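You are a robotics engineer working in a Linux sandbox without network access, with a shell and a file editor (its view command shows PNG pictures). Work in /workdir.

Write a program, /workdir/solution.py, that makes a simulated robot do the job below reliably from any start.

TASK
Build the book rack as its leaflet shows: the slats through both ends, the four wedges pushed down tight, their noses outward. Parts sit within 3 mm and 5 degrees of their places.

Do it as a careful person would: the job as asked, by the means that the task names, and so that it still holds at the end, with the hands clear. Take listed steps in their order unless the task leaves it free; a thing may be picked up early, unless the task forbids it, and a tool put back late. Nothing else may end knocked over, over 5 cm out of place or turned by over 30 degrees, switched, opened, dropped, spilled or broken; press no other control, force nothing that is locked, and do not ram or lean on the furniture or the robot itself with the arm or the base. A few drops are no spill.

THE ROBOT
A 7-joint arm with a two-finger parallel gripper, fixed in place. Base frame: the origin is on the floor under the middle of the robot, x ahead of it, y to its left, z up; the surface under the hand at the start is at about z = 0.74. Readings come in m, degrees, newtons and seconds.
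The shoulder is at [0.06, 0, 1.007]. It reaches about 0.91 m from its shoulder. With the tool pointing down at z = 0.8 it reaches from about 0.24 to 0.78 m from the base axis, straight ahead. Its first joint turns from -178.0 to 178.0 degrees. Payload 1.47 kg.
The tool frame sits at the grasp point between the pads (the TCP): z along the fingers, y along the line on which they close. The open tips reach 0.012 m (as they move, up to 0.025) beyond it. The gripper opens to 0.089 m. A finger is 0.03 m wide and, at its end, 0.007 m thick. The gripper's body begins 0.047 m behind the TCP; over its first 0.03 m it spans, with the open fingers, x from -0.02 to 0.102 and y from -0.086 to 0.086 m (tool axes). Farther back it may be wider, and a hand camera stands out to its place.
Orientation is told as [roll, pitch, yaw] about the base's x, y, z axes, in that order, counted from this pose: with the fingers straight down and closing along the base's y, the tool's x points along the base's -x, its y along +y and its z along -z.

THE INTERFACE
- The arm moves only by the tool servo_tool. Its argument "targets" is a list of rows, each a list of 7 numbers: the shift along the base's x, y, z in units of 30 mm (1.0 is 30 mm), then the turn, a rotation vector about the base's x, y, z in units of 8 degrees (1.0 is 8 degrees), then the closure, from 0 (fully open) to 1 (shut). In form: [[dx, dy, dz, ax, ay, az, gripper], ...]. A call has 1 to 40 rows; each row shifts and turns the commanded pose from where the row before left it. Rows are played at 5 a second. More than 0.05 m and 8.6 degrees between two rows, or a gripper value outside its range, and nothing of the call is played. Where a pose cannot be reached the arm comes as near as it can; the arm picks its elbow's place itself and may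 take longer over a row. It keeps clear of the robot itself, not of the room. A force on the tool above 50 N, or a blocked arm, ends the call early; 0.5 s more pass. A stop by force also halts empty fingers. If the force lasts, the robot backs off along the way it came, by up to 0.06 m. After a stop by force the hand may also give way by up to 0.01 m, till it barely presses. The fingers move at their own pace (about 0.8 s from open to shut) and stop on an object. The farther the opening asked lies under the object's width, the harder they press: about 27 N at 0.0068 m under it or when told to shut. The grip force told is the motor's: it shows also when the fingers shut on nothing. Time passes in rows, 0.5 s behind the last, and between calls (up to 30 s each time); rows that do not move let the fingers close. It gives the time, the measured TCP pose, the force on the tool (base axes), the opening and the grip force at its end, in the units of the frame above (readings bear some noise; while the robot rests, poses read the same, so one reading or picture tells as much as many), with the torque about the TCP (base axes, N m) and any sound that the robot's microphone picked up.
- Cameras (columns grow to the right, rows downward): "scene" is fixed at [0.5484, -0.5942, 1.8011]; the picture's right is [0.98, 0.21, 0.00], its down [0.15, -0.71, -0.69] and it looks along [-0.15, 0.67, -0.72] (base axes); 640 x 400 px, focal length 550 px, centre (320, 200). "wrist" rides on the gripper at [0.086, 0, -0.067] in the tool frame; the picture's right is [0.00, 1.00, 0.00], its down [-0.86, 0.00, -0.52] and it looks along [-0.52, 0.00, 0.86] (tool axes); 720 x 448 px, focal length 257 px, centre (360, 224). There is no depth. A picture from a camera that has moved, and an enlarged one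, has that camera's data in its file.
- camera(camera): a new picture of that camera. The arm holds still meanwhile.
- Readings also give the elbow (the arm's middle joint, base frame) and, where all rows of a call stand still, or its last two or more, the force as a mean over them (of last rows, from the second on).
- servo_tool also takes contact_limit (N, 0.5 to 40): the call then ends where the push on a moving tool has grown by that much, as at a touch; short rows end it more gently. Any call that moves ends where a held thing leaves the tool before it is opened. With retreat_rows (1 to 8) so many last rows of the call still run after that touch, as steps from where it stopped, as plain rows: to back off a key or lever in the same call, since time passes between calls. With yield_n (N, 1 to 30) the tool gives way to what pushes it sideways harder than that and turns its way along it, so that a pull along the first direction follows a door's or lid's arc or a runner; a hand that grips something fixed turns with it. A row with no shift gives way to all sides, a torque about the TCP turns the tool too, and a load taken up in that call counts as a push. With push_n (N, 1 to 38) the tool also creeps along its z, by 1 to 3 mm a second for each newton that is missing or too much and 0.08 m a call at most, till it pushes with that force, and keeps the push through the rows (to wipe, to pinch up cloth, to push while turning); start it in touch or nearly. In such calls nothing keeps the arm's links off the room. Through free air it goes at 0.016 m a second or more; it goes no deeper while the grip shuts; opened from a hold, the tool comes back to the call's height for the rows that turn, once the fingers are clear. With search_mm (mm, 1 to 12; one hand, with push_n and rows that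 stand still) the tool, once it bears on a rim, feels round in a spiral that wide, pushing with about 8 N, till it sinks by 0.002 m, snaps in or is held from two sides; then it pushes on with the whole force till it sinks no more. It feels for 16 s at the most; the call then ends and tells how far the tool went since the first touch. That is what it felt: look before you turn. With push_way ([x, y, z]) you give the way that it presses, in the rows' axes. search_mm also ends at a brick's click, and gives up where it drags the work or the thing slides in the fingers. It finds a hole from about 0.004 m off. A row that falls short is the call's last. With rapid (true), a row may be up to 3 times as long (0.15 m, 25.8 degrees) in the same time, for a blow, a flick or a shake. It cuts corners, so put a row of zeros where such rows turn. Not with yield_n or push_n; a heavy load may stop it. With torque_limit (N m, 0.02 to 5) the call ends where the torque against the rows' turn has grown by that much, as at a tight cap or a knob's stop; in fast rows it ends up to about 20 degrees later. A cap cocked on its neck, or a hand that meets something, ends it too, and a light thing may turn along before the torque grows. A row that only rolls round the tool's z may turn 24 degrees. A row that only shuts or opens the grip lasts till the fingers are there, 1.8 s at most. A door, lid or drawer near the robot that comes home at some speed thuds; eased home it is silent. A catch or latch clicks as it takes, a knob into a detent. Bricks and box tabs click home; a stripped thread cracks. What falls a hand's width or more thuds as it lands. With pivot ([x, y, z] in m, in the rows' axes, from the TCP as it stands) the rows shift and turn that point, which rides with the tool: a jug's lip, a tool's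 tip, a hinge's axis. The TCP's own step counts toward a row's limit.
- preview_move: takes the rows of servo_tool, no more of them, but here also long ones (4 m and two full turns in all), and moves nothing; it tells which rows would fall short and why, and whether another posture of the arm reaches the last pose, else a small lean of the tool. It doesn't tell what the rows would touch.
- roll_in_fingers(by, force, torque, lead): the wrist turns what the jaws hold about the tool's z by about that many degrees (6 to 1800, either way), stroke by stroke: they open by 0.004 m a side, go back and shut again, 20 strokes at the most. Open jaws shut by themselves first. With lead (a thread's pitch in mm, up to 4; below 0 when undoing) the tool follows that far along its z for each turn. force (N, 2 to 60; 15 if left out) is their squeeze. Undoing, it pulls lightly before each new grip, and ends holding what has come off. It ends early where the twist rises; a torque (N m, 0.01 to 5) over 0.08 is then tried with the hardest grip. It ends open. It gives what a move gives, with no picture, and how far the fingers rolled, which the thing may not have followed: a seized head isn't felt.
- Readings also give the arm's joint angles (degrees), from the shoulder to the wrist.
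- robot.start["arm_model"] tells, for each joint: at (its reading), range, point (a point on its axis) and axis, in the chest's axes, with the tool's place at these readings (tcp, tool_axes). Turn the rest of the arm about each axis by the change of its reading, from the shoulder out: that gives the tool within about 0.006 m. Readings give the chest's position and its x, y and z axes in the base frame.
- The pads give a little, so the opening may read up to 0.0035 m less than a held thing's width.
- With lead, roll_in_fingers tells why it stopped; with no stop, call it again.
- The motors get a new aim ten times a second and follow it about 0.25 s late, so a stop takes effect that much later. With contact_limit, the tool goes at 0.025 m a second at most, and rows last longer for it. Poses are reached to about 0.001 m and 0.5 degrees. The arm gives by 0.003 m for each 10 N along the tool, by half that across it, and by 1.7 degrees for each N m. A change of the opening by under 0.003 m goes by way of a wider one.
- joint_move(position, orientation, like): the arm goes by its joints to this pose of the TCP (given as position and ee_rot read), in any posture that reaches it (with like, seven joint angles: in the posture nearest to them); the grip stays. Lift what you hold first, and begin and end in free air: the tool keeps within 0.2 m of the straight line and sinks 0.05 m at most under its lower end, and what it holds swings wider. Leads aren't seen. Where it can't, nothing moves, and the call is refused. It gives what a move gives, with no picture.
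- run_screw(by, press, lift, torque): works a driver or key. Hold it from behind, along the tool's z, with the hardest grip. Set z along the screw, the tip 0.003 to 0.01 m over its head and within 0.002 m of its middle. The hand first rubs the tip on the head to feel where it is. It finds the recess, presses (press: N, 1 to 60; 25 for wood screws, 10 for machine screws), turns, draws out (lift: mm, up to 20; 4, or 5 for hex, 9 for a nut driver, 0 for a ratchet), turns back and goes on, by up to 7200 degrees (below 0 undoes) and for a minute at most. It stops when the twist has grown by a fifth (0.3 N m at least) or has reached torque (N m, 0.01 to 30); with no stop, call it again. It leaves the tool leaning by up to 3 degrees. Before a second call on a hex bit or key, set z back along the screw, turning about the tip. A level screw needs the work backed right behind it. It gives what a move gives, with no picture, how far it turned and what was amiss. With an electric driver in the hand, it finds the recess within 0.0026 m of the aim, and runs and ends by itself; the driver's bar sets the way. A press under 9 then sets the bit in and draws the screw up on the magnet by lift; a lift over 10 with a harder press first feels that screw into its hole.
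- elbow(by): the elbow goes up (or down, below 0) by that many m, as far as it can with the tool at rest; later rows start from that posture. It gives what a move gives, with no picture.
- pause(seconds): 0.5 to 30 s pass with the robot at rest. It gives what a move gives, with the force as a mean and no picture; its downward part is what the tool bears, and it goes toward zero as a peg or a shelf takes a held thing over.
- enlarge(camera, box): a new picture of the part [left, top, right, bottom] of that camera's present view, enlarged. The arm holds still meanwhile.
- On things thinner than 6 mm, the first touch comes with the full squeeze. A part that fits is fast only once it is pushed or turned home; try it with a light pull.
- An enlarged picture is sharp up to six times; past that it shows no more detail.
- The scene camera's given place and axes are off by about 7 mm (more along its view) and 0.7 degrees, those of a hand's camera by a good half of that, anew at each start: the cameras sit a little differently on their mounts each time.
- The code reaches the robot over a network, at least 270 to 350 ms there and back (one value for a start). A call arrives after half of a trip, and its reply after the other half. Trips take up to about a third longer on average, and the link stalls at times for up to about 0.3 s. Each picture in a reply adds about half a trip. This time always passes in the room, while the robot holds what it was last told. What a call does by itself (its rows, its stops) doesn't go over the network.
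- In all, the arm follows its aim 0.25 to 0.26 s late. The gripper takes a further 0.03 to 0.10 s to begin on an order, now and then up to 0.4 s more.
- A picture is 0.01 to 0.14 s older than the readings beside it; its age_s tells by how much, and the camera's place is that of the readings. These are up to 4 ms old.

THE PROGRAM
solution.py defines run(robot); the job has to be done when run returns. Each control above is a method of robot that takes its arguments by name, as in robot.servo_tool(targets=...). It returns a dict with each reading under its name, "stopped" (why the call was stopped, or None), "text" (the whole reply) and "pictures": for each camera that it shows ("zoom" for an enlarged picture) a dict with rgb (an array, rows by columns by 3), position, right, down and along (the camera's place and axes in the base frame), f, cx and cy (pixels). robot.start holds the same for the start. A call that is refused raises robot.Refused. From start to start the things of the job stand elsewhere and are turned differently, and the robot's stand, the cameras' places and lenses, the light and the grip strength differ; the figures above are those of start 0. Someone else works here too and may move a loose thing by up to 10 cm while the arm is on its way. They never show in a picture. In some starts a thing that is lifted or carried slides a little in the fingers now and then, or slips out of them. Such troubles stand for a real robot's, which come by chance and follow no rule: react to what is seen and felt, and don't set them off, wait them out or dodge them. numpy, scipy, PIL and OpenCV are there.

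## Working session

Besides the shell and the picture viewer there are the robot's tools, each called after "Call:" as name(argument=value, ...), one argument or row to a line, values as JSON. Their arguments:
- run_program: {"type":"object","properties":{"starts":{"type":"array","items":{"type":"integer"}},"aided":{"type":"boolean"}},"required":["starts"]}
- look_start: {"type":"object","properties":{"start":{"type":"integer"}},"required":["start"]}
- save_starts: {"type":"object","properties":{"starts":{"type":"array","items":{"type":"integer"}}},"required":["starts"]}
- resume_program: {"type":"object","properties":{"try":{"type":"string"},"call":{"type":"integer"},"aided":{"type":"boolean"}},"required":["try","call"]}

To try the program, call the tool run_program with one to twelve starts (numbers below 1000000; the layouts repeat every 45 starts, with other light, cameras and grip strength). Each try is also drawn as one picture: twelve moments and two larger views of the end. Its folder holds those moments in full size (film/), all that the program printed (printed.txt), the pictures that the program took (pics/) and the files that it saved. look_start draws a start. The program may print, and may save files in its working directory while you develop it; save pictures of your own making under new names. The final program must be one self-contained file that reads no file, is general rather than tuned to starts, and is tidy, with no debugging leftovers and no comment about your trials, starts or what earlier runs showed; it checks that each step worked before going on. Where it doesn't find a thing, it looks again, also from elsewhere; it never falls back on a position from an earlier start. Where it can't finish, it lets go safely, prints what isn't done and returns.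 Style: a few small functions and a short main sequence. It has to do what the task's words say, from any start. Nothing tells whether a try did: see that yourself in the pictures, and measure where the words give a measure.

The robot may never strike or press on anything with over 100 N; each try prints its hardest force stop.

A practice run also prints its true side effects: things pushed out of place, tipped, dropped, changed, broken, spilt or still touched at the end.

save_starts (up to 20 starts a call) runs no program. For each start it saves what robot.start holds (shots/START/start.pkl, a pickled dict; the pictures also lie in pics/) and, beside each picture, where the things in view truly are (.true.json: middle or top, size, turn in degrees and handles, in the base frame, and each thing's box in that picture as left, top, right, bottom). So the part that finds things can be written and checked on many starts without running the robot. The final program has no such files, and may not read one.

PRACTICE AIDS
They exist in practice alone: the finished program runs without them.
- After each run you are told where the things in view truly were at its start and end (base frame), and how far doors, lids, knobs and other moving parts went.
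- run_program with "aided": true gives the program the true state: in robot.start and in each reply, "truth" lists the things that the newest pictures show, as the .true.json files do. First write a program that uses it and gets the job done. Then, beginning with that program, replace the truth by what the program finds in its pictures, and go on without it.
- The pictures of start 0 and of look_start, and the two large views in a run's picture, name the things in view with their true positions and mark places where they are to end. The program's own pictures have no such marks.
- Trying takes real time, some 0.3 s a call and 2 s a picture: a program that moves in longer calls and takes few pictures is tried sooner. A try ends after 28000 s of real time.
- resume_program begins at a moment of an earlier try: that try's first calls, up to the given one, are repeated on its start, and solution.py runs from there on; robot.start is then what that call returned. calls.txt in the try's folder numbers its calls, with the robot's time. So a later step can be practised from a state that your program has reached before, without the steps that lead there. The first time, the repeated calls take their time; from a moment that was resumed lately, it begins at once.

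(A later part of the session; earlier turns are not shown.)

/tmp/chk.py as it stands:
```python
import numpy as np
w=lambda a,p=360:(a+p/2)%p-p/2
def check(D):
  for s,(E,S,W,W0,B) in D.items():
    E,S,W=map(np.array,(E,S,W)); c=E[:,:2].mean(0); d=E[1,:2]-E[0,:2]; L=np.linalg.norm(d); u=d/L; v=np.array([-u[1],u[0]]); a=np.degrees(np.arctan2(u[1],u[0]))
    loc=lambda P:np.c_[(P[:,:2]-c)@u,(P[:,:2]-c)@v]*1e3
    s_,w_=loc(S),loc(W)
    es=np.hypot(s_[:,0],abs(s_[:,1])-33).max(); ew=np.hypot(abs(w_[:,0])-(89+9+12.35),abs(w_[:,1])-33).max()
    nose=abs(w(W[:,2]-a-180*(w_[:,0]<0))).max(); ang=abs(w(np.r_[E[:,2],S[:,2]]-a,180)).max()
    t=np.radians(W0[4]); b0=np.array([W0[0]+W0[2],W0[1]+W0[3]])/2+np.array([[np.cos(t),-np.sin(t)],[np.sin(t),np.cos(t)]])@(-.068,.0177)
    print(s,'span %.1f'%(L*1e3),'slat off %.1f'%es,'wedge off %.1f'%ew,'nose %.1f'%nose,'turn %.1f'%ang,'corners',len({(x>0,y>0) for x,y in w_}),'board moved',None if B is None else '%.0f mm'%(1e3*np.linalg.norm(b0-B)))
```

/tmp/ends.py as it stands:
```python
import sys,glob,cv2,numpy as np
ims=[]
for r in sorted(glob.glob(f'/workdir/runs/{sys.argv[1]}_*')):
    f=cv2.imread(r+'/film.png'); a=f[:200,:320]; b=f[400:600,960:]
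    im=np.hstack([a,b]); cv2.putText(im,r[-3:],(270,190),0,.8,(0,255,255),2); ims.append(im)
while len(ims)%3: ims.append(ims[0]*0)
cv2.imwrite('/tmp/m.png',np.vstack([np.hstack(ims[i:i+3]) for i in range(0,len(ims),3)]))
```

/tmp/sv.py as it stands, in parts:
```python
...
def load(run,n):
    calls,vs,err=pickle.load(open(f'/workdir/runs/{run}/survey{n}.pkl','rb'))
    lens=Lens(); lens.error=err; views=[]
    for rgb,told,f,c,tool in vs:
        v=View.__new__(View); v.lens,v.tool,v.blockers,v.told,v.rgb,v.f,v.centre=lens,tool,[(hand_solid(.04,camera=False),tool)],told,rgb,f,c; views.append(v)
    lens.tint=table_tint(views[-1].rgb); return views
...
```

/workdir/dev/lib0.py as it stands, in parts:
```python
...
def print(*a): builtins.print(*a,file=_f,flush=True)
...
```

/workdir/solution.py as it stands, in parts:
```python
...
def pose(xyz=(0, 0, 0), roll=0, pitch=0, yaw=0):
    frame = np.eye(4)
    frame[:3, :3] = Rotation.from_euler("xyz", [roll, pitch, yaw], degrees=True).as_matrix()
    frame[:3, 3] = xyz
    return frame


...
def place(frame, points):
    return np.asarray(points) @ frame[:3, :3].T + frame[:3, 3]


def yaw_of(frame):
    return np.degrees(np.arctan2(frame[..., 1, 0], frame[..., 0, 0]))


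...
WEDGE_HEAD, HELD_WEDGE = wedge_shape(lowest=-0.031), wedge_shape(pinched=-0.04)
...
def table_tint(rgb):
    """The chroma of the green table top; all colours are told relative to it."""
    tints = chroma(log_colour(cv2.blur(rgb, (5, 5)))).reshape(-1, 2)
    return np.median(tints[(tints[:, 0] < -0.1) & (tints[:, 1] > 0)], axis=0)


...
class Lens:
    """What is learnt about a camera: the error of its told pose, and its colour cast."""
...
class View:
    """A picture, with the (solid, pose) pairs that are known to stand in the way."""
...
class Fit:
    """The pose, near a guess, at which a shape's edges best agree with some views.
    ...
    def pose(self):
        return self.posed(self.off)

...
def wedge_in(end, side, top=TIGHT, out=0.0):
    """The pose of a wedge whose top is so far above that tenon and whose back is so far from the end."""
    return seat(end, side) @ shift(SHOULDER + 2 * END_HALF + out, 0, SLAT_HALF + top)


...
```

View /tmp/m.png

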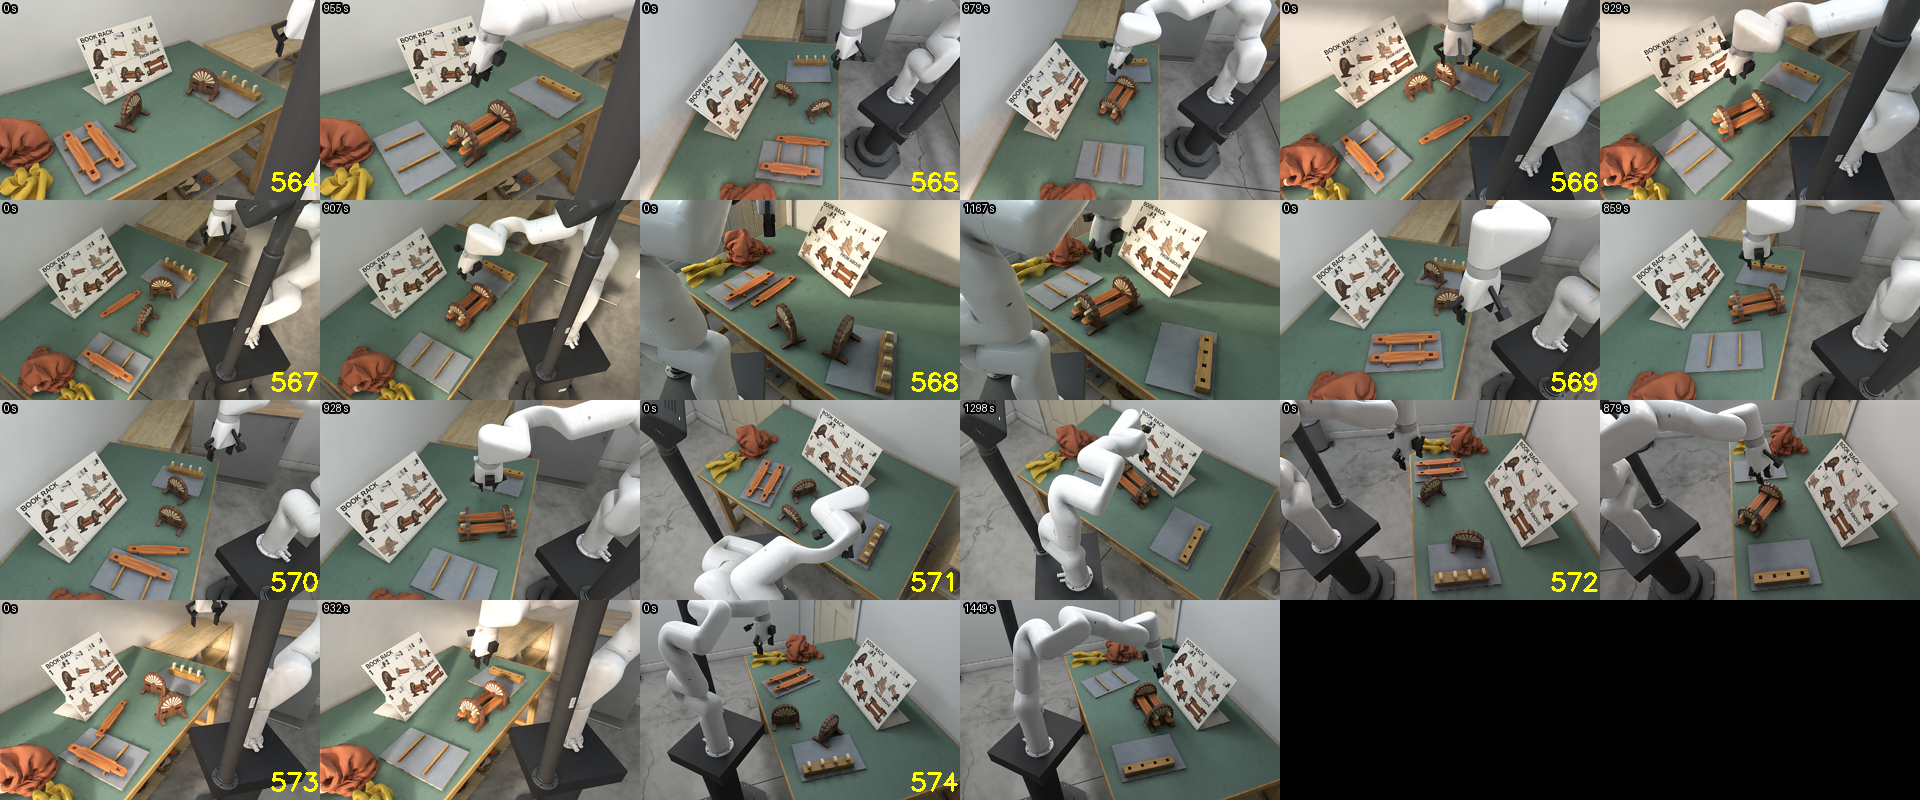

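Call:
run_program(
  starts=[575,576,577,578,579,580,581,582,583,584],
)

```text
start 575: the program ran to its end; ended at 965 s after 466 calls; force stops 0; side effects: none; picture: runs/074_start575/film.png
truly, at the start (base frame, m): rack end middle [0.526, 0.327, 0.802], turned -37.0 degrees; rack end middle [0.383, 0.24, 0.802], turned -122.0 degrees; slat middle [0.141, 0.565, 0.767], turned 37.0 degrees; slat middle [0.251, 0.411, 0.751], turned -173.0 degrees; wedge middle [0.606, -0.001, 0.782], turned -49.0 degrees; wedge middle [0.648, 0.035, 0.782], turned -49.0 degrees; wedge middle [0.69, 0.071, 0.782], turned -49.0 degrees; wedge middle [0.731, 0.107, 0.782], turned -49.0 degrees; wedge board middle [0.638, 0.116, 0.759], turned -49.0 degrees
truly, at the end (base frame, m): rack end middle [0.339, 0.347, 0.802], turned -63.0 degrees; rack end middle [0.421, 0.189, 0.802], turned 117.0 degrees; slat middle [0.351, 0.253, 0.785], turned 117.0 degrees; slat middle [0.41, 0.283, 0.785], turned 117.0 degrees; wedge middle [0.46, 0.185, 0.793], turned -63.0 degrees; wedge middle [0.402, 0.155, 0.793], turned -63.0 degrees; wedge middle [0.359, 0.381, 0.793], turned 117.0 degrees; wedge board middle [0.638, 0.117, 0.759], turned -49.0 degrees; slat board middle [0.167, 0.532, 0.75], turned -53.0 degrees; book rack leaflet middle [0.517, 0.651, 0.873], turned -43.0 degrees
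the first end: an end is not where it was
The rack is built.

start 576: the program ran to its end; ended at 955 s after 457 calls; force stops 0; side effects: none; picture: runs/074_start576/film.png
truly, at the start (base frame, m): rack end middle [0.457, 0.381, 0.802], turned -110.0 degrees; rack end middle [0.666, 0.241, 0.811], turned 26.0 degrees; slat middle [0.203, 0.643, 0.767], turned 33.0 degrees; slat middle [0.369, 0.55, 0.751], turned 19.0 degrees; wedge middle [0.634, 0.051, 0.782], turned -44.0 degrees; wedge middle [0.673, 0.09, 0.782], turned -44.0 degrees; wedge middle [0.711, 0.129, 0.782], turned -44.0 degrees; wedge middle [0.75, 0.169, 0.782], turned -44.0 degrees; wedge board middle [0.656, 0.169, 0.759], turned -44.0 degrees
truly, at the end (base frame, m): rack end middle [0.304, 0.387, 0.802], turned -169.0 degrees; rack end middle [0.479, 0.42, 0.802], turned 11.0 degrees; slat middle [0.386, 0.436, 0.785], turned 11.0 degrees; slat middle [0.398, 0.371, 0.785], turned -169.0 degrees; wedge middle [0.289, 0.351, 0.793], turned -169.0 degrees; wedge middle [0.277, 0.416, 0.793], turned -169.0 degrees; wedge middle [0.494, 0.456, 0.793], turned 10.0 degrees; wedge middle [0.506, 0.391, 0.793], turned 10.0 degrees; slat board middle [0.226, 0.608, 0.75], turned -57.0 degrees; book rack leaflet middle [0.627, 0.709, 0.873], turned -40.0 degrees
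The rack is built.

start 577: the program ran to its end; ended at 871 s after 434 calls; force stops 0; side effects: none; picture: runs/074_start577/film.png
truly, at the start (base frame, m): rack end middle [0.406, 0.413, 0.802], turned 40.0 degrees; rack end middle [0.392, 0.209, 0.802], turned 35.0 degrees; slat middle [0.175, 0.553, 0.767], turned 36.0 degrees; slat middle [0.225, 0.485, 0.767], turned 36.0 degrees; wedge middle [0.6, 0.002, 0.782], turned -53.0 degrees; wedge middle [0.644, 0.036, 0.782], turned -53.0 degrees; wedge middle [0.687, 0.069, 0.782], turned -53.0 degrees; wedge middle [0.731, 0.103, 0.782], turned -53.0 degrees; slat board middle [0.2, 0.519, 0.75], turned -54.0 degrees
truly, at the end (base frame, m): rack end middle [0.409, 0.476, 0.802], turned 130.0 degrees; rack end middle [0.523, 0.34, 0.802], turned -50.0 degrees; slat middle [0.491, 0.429, 0.785], turned -50.0 degrees; slat middle [0.44, 0.387, 0.785], turned -50.0 degrees; wedge middle [0.37, 0.471, 0.793], turned 130.0 degrees; wedge middle [0.42, 0.514, 0.793], turned 130.0 degrees; wedge middle [0.562, 0.344, 0.793], turned -50.0 degrees; wedge middle [0.511, 0.302, 0.793], turned -50.0 degrees; book rack leaflet middle [0.62, 0.584, 0.873], turned -45.0 degrees; slat board middle [0.2, 0.519, 0.75], turned -54.0 degrees; wedge board middle [0.639, 0.118, 0.759], turned -53.0 degrees
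The rack is built.

start 578: the program ran to its end; ended at 824 s after 428 calls; force stops 0; side effects: none; picture: runs/074_start578/film.png
truly, at the start (base frame, m): rack end middle [0.328, 0.465, 0.802], turned -21.0 degrees; rack end middle [0.573, 0.342, 0.807], turned -138.0 degrees; slat middle [0.097, 0.681, 0.767], turned 48.0 degrees; slat middle [0.212, 0.523, 0.746], turned -128.0 degrees; wedge middle [0.606, 0.108, 0.782], turned -39.0 degrees; wedge middle [0.641, 0.151, 0.782], turned -39.0 degrees; wedge middle [0.676, 0.193, 0.782], turned -39.0 degrees; wedge middle [0.711, 0.235, 0.782], turned -39.0 degrees
truly, at the end (base frame, m): rack end middle [0.36, 0.321, 0.802], turned -97.0 degrees; rack end middle [0.382, 0.497, 0.802], turned -97.0 degrees; slat middle [0.338, 0.413, 0.785], turned 83.0 degrees; slat middle [0.404, 0.405, 0.785], turned -97.0 degrees; wedge middle [0.39, 0.295, 0.793], turned -97.0 degrees; wedge middle [0.325, 0.303, 0.793], turned -97.0 degrees; wedge middle [0.352, 0.522, 0.793], turned 83.0 degrees; wedge middle [0.417, 0.514, 0.793], turned 83.0 degrees; wedge board middle [0.616, 0.229, 0.759], turned -40.0 degrees; slat board middle [0.128, 0.652, 0.75], turned -42.0 degrees
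The rack is built.

start 579: the program ran to its end; ended at 893 s after 455 calls; force stops 0; side effects: none; picture: runs/074_start579/film.png
truly, at the start (base frame, m): rack end middle [0.296, 0.38, 0.802], turned 11.0 degrees; rack end middle [0.447, 0.255, 0.802], turned 81.0 degrees; slat middle [0.201, 0.637, 0.767], turned 53.0 degrees; slat middle [0.268, 0.587, 0.767], turned 53.0 degrees; wedge middle [0.643, 0.029, 0.782], turned -49.0 degrees; wedge middle [0.684, 0.066, 0.782], turned -49.0 degrees; wedge middle [0.725, 0.102, 0.782], turned -49.0 degrees; wedge middle [0.766, 0.139, 0.782], turned -49.0 degrees; wedge board middle [0.673, 0.146, 0.759], turned -49.0 degrees
truly, at the end (base frame, m): rack end middle [0.479, 0.459, 0.802], turned 126.0 degrees; rack end middle [0.583, 0.315, 0.802], turned 126.0 degrees; slat middle [0.504, 0.368, 0.785], turned 126.0 degrees; slat middle [0.558, 0.407, 0.785], turned 126.0 degrees; wedge middle [0.622, 0.317, 0.793], turned -54.0 degrees; wedge middle [0.569, 0.278, 0.793], turned -54.0 degrees; wedge middle [0.44, 0.457, 0.793], turned 126.0 degrees; wedge middle [0.493, 0.496, 0.793], turned 126.0 degrees; book rack leaflet middle [0.664, 0.612, 0.873], turned -37.0 degrees; wedge board middle [0.672, 0.147, 0.759], turned -49.0 degrees
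The rack is built.

start 580: the program ran to its end; ended at 855 s after 411 calls; force stops 0; side effects: none; picture: runs/074_start580/film.png
truly, at the start (base frame, m): rack end middle [0.389, 0.593, 0.802], turned 6.0 degrees; rack end middle [0.367, 0.345, 0.802], turned -154.0 degrees; slat middle [0.127, 0.699, 0.767], turned 42.0 degrees; slat middle [0.184, 0.637, 0.767], turned 42.0 degrees; wedge middle [0.577, 0.102, 0.782], turned -48.0 degrees; wedge middle [0.618, 0.139, 0.782], turned -48.0 degrees; wedge middle [0.659, 0.176, 0.782], turned -48.0 degrees; wedge middle [0.7, 0.212, 0.782], turned -48.0 degrees; wedge board middle [0.607, 0.219, 0.759], turned -48.0 degrees
truly, at the end (base frame, m): rack end middle [0.35, 0.356, 0.802], turned -45.0 degrees; rack end middle [0.223, 0.482, 0.802], turned -45.0 degrees; slat middle [0.31, 0.442, 0.785], turned -45.0 degrees; slat middle [0.263, 0.395, 0.785], turned -45.0 degrees; wedge middle [0.184, 0.473, 0.793], turned 135.0 degrees; wedge middle [0.231, 0.52, 0.793], turned 135.0 degrees; wedge middle [0.388, 0.365, 0.793], turned -45.0 degrees; wedge middle [0.341, 0.318, 0.793], turned -45.0 degrees; slat board middle [0.156, 0.668, 0.75], turned -48.0 degrees
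The rack is built.

start 581: the program ran to its end; ended at 997 s after 492 calls; force stops 0; side effects: none; picture: runs/074_start581/film.png
truly, at the start (base frame, m): rack end middle [0.354, 0.26, 0.802], turned 7.0 degrees; rack end middle [0.601, 0.208, 0.807], turned 168.0 degrees; slat middle [0.164, 0.511, 0.767], turned 44.0 degrees; slat middle [0.222, 0.451, 0.767], turned 44.0 degrees; wedge middle [0.606, -0.06, 0.782], turned -39.0 degrees; wedge middle [0.64, -0.017, 0.782], turned -39.0 degrees; wedge middle [0.675, 0.026, 0.782], turned -39.0 degrees; wedge middle [0.709, 0.069, 0.782], turned -39.0 degrees; wedge board middle [0.616, 0.06, 0.759], turned -39.0 degrees
truly, at the end (base frame, m): rack end middle [0.413, 0.163, 0.802], turned 91.0 degrees; rack end middle [0.41, 0.341, 0.802], turned -89.0 degrees; slat middle [0.379, 0.251, 0.785], turned 91.0 degrees; slat middle [0.445, 0.252, 0.785], turned 91.0 degrees; wedge middle [0.447, 0.142, 0.793], turned -89.0 degrees; wedge middle [0.381, 0.141, 0.793], turned -89.0 degrees; wedge middle [0.377, 0.361, 0.793], turned 91.0 degrees; wedge middle [0.443, 0.363, 0.793], turned 91.0 degrees; book rack leaflet middle [0.627, 0.515, 0.873], turned -53.0 degrees; wedge board middle [0.615, 0.061, 0.759], turned -39.0 degrees; slat board middle [0.193, 0.481, 0.75], turned -46.0 degrees
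The rack is built.

start 582: the program ran to its end; ended at 1424 s after 625 calls; force stops 0; side effects: none; picture: runs/074_start582/film.png
truly, at the start (base frame, m): rack end middle [0.326, 0.454, 0.802], turned -177.0 degrees; rack end middle [0.374, 0.243, 0.802], turned 25.0 degrees; slat middle [0.105, 0.57, 0.767], turned 43.0 degrees; slat middle [0.163, 0.508, 0.767], turned 43.0 degrees; wedge middle [0.529, 0.014, 0.782], turned -53.0 degrees; wedge middle [0.573, 0.047, 0.782], turned -53.0 degrees; wedge middle [0.616, 0.081, 0.782], turned -53.0 degrees; wedge middle [0.66, 0.114, 0.782], turned -53.0 degrees; wedge board middle [0.567, 0.128, 0.759], turned -53.0 degrees
truly, at the end (base frame, m): rack end middle [0.167, 0.329, 0.802], turned -139.0 degrees; rack end middle [0.301, 0.447, 0.802], turned 41.0 degrees; slat middle [0.212, 0.413, 0.785], turned 41.0 degrees; slat middle [0.256, 0.363, 0.785], turned 41.0 degrees; wedge middle [0.173, 0.291, 0.793], turned -139.0 degrees; wedge middle [0.129, 0.34, 0.793], turned -139.0 degrees; wedge middle [0.295, 0.485, 0.793], turned 41.0 degrees; wedge middle [0.339, 0.436, 0.793], turned 41.0 degrees; slat board middle [0.134, 0.539, 0.75], turned -47.0 degrees; book rack leaflet middle [0.528, 0.622, 0.873], turned -53.0 degrees
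the second wedge: it slipped out of the fingers
the second wedge: it slipped out of the fingers
the second wedge: it slipped out of the fingers
The rack is built.

start 583: the program ran to its end; ended at 1146 s after 559 calls; force stops 0; side effects: none; picture: runs/074_start583/film.png
truly, at the start (base frame, m): rack end middle [0.44, 0.407, 0.802], turned 141.0 degrees; rack end middle [0.52, 0.288, 0.802], turned -140.0 degrees; slat middle [0.297, 0.434, 0.746], turned 42.0 degrees; slat middle [0.174, 0.475, 0.767], turned 47.0 degrees; wedge middle [0.595, -0.023, 0.782], turned -49.0 degrees; wedge middle [0.636, 0.013, 0.782], turned -49.0 degrees; wedge middle [0.678, 0.049, 0.782], turned -49.0 degrees; wedge middle [0.719, 0.085, 0.782], turned -49.0 degrees; wedge board middle [0.626, 0.093, 0.759], turned -49.0 degrees
truly, at the end (base frame, m): rack end middle [0.541, 0.262, 0.802], turned -135.0 degrees; rack end middle [0.416, 0.135, 0.802], turned -135.0 degrees; slat middle [0.502, 0.175, 0.785], turned -135.0 degrees; slat middle [0.455, 0.222, 0.785], turned 45.0 degrees; wedge middle [0.424, 0.097, 0.793], turned -135.0 degrees; wedge middle [0.377, 0.143, 0.793], turned -135.0 degrees; wedge middle [0.532, 0.3, 0.793], turned 45.0 degrees; wedge middle [0.579, 0.254, 0.793], turned 45.0 degrees; wedge board middle [0.625, 0.094, 0.759], turned -49.0 degrees
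the first slat: it slipped out of the fingers
the first slat: it slipped out of the fingers
the first slat: it slipped out of the fingers
The rack is built.

start 584: the program ran to its end; ended at 841 s after 420 calls; force stops 0; side effects: none; picture: runs/074_start584/film.png
truly, at the start (base frame, m): rack end middle [0.291, 0.396, 0.802], turned 165.0 degrees; rack end middle [0.519, 0.261, 0.811], turned 73.0 degrees; slat middle [0.074, 0.669, 0.767], turned 42.0 degrees; slat middle [0.166, 0.504, 0.746], turned -136.0 degrees; wedge middle [0.496, 0.061, 0.782], turned -47.0 degrees; wedge middle [0.537, 0.099, 0.782], turned -47.0 degrees; wedge middle [0.577, 0.137, 0.782], turned -47.0 degrees; wedge middle [0.617, 0.175, 0.782], turned -47.0 degrees; wedge board middle [0.523, 0.179, 0.759], turned -47.0 degrees; book rack leaflet middle [0.568, 0.635, 0.873], turned -48.0 degrees
truly, at the end (base frame, m): rack end middle [0.321, 0.262, 0.802], turned 82.0 degrees; rack end middle [0.346, 0.438, 0.802], turned 82.0 degrees; slat middle [0.301, 0.355, 0.785], turned 82.0 degrees; slat middle [0.366, 0.345, 0.785], turned -98.0 degrees; wedge middle [0.35, 0.236, 0.793], turned -98.0 degrees; wedge middle [0.285, 0.246, 0.793], turned -98.0 degrees; wedge middle [0.317, 0.464, 0.793], turned 82.0 degrees; wedge middle [0.381, 0.455, 0.793], turned 82.0 degrees; wedge board middle [0.522, 0.18, 0.759], turned -47.0 degrees; book rack leaflet middle [0.568, 0.635, 0.873], turned -48.0 degrees
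The rack is built.
```

```bash
cd /tmp; cat > f74.py <<'E'
from chk import check
check({
575:([(.339,.347,-63),(.421,.189,117)],[(.351,.253,117),(.41,.283,117)],[(.46,.185,-63),(.402,.155,-63),(.359,.381,117)],(.606,-.001,.731,.107,-49),(.638,.117)),
576:([(.304,.387,-169),(.479,.42,11)],[(.386,.436,11),(.398,.371,-169)],[(.289,.351,-169),(.277,.416,-169),(.494,.456,10),(.506,.391,10)],(.634,.051,.75,.169,-44),None),
577:([(.409,.476,130),(.523,.34,-50)],[(.491,.429,-50),(.44,.387,-50)],[(.37,.471,130),(.42,.514,130),(.562,.344,-50),(.511,.302,-50)],(.6,.002,.731,.103,-53),(.639,.118)),
578:([(.36,.321,-97),(.382,.497,-97)],[(.338,.413,83),(.404,.405,-97)],[(.39,.295,-97),(.325,.303,-97),(.352,.522,83),(.417,.514,83)],(.606,.108,.711,.235,-39),(.616,.229)),
579:([(.479,.459,126),(.583,.315,126)],[(.504,.368,126),(.558,.407,126)],[(.622,.317,-54),(.569,.278,-54),(.44,.457,126),(.493,.496,126)],(.643,.029,.766,.139,-49),(.672,.147)),
580:([(.35,.356,-45),(.223,.482,-45)],[(.31,.442,-45),(.263,.395,-45)],[(.184,.473,135),(.231,.52,135),(.388,.365,-45),(.341,.318,-45)],(.577,.102,.7,.212,-48),None),
581:([(.413,.163,91),(.41,.341,-89)],[(.379,.251,91),(.445,.252,91)],[(.447,.142,-89),(.381,.141,-89),(.377,.361,91),(.443,.363,91)],(.606,-.06,.709,.069,-39),(.615,.061)),
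582:([(.167,.329,-139),(.301,.447,41)],[(.212,.413,41),(.256,.363,41)],[(.173,.291,-139),(.129,.34,-139),(.295,.485,41),(.339,.436,41)],(.529,.014,.66,.114,-53),None),
583:([(.541,.262,-135),(.416,.135,-135)],[(.502,.175,-135),(.455,.222,45)],[(.424,.097,-135),(.377,.143,-135),(.532,.3,45),(.579,.254,45)],(.595,-.023,.719,.085,-49),(.625,.094)),
584:([(.321,.262,82),(.346,.438,82)],[(.301,.355,82),(.366,.345,-98)],[(.35,.236,-98),(.285,.246,-98),(.317,.464,82),(.381,.455,82)],(.496,.061,.617,.175,-47),(.522,.18)),
})
E
python3 f74.py; rm -f m.png; python3 ends.py 074; python3 -c "
import cv2; a=cv2.imread('/tmp/m.png'); cv2.imwrite('/tmp/m.png',cv2.resize(a,None,fx=.8,fy=.8,interpolation=cv2.INTER_AREA))"; ls /workdir/runs/074_start575/pics | grep png | tail -22 | tr '\n' ' '
```

```text
575 span 178.0 slat off 0.7 wedge off 0.6 nose 0.4 turn 0.4 corners 3 board moved 1 mm
576 span 178.1 slat off 0.6 wedge off 0.5 nose 0.7 turn 0.3 corners 4 board moved None
577 span 177.5 slat off 0.7 wedge off 0.7 nose 0.0 turn 0.0 corners 4 board moved 1 mm
578 span 177.4 slat off 0.3 wedge off 0.7 nose 0.1 turn 0.1 corners 4 board moved 1 mm
579 span 177.6 slat off 0.7 wedge off 0.4 nose 0.2 turn 0.2 corners 4 board moved 1 mm
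580 span 178.9 slat off 0.6 wedge off 1.0 nose 0.2 turn 0.2 corners 4 board moved None
581 span 178.0 slat off 0.8 wedge off 0.9 nose 0.0 turn 0.0 corners 4 board moved 1 mm
582 span 178.5 slat off 0.3 wedge off 0.7 nose 0.4 turn 0.4 corners 4 board moved None
583 span 178.2 slat off 0.4 wedge off 0.7 nose 0.5 turn 0.5 corners 4 board moved 1 mm
584 span 177.8 slat off 0.4 wedge off 0.8 nose 0.1 turn 0.1 corners 4 board moved 1 mm
420_wrist.png 423_zoom.png 424_zoom.png 428_zoom.png 437_zoom.png 438_zoom.png 439_zoom.png 441_zoom.png 463_wrist.png 465_wrist.png 467_wrist.png 469_wrist.png 471_wrist.png 474_zoom.png 475_zoom.png 485_zoom.png 486_zoom.png 495_zoom.png 496_zoom.png 505_zoom.png 507_zoom.png 515_wrist.png 
```

View /tmp/m.png

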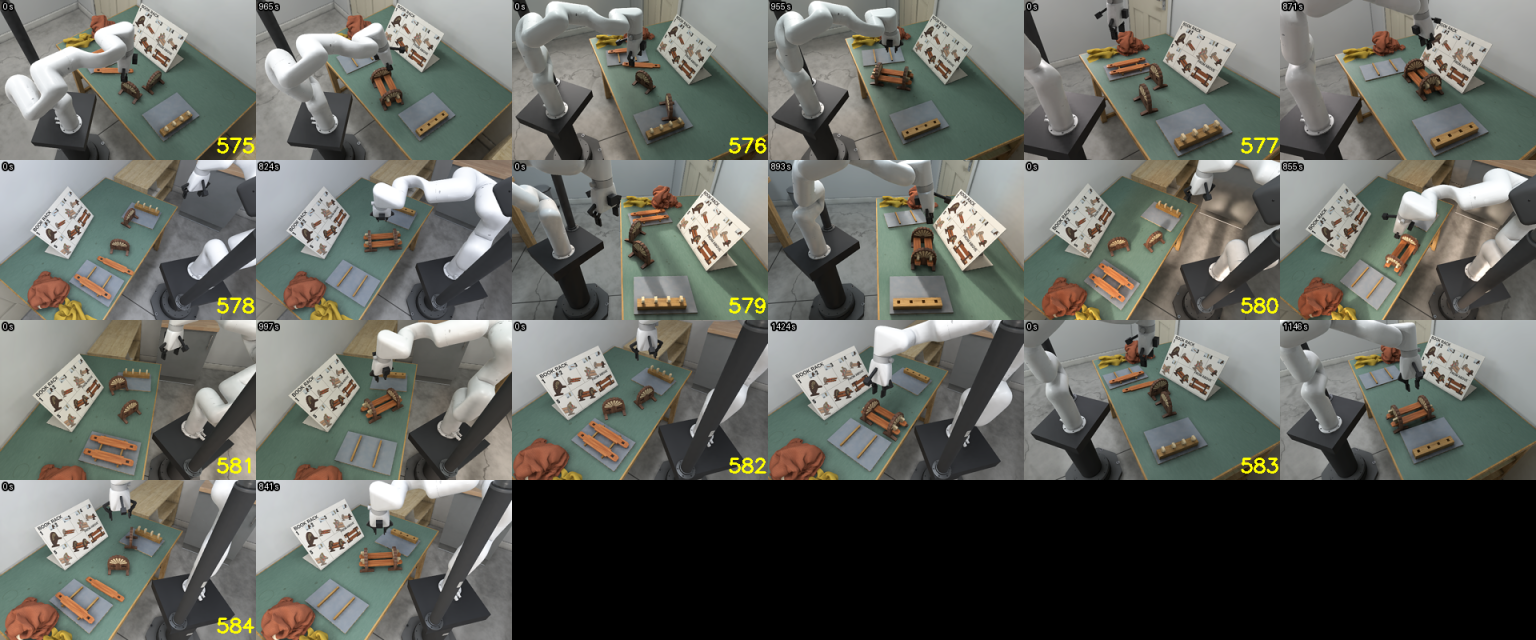

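```bash
cd /workdir/runs; rm -f /tmp/m.png; python3 - <<'E'
import cv2,glob,numpy as np
p='074_start575/pics/'
a=[cv2.resize(cv2.imread(p+f),(400,249),interpolation=cv2.INTER_AREA) for f in ('475_zoom.png','486_zoom.png','515_wrist.png')]
F=sorted(glob.glob('074_start580/film/*.png')); W=sorted(glob.glob('074_start580/pics/*_wrist.png'))
b=[cv2.resize(cv2.imread(f),(400,249),interpolation=cv2.INTER_AREA) for f in (F[0],F[-2],W[-1])]
cv2.imwrite('/tmp/m.png',np.vstack([np.hstack(a),np.hstack(b)]))
E
cd /workdir; cmp solution.py dev/core_071.py && echo same; grep -n "open(\|pickle\|import \|truth" solution.py | head -20; grep -n "#" solution.py | grep -i "start \|run \|try \|tri[ae]" | head
```

```text
same
6:import contextlib
7:import itertools
9:import cv2
10:import numpy as np
11:from scipy import ndimage
12:from scipy.optimize import least_squares
13:from scipy.spatial import ConvexHull
14:from scipy.spatial.transform import Rotation
```

View /tmp/m.png

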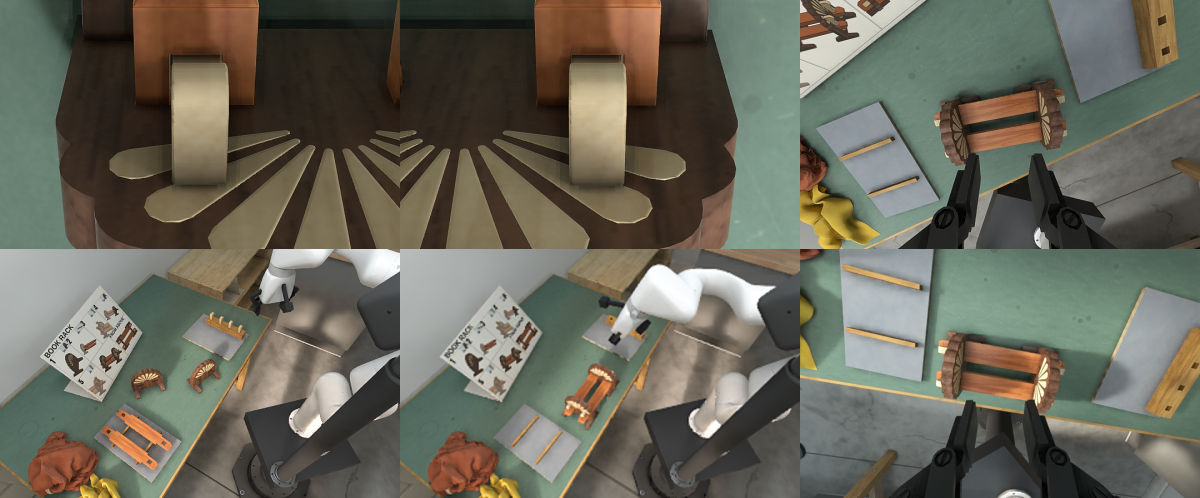

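```bash
cd /workdir; python3 - <<'E'
import sys,json,cv2,numpy as np
sys.dont_write_bytecode=True
from solution import *
p='runs/074_start575/pics/'
end=pose((.339,.347,.74),yaw=-62.6)
tint=table_tint(cv2.imread(p+'515_wrist.png')[...,::-1].copy())
for n in ('475','486'):
    j=json.load(open(p+n+'_zoom.json')); j['rgb']=cv2.imread(p+n+'_zoom.png')[...,::-1].copy()
    v=View(j,Lens(tint))
    f=max((Fit(WEDGE_HEAD,wedge_in(end,s),[v],[4,4,3,1,1,2]) for s in (-1,1)),key=lambda f:f.score)
    print(n,'score %.2f'%f.score,'middle',place(f.pose,(.01235,0,-.032)).round(4),'turn %.1f'%yaw_of(f.pose))
E
```

```text
475 score 0.00 middle [0.2999 0.3508 0.7928] turn 117.4
486 score 0.00 middle [0.2999 0.3508 0.7928] turn 117.4
```

```bash
cd /workdir; rm -f /tmp/m.png; python3 - <<'E'
import sys,json,cv2,numpy as np
sys.dont_write_bytecode=True
from solution import *
p='runs/074_start575/pics/'
end=pose((.339,.347,.74),yaw=-62.6)
tint=table_tint(cv2.imread(p+'515_wrist.png')[...,::-1].copy())
for n in ('496','507'):
    j=json.load(open(p+n+'_zoom.json')); j['rgb']=cv2.imread(p+n+'_zoom.png')[...,::-1].copy()
    v=View(j,Lens(tint))
    f=max((Fit(WEDGE_HEAD,wedge_in(end,s),[v],[4,4,3,1,1,2]) for s in (-1,1)),key=lambda f:f.score)
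    print(n,'score %.2f'%f.score,'middle',place(f.pose,(.01235,0,-.032)).round(4),'turn %.1f'%yaw_of(f.pose))
cv2.imwrite('/tmp/m.png',np.hstack([cv2.resize(cv2.imread(p+n+'_zoom.png'),(400,249),interpolation=cv2.INTER_AREA) for n in ('496','507')]))
E
```

```text
496 score 0.79 middle [0.3047 0.3502 0.8025] turn 116.9
507 score 0.78 middle [0.3641 0.3803 0.8016] turn 117.1
```

View /tmp/m.png

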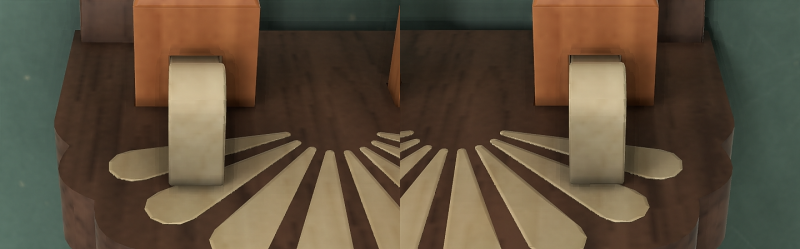

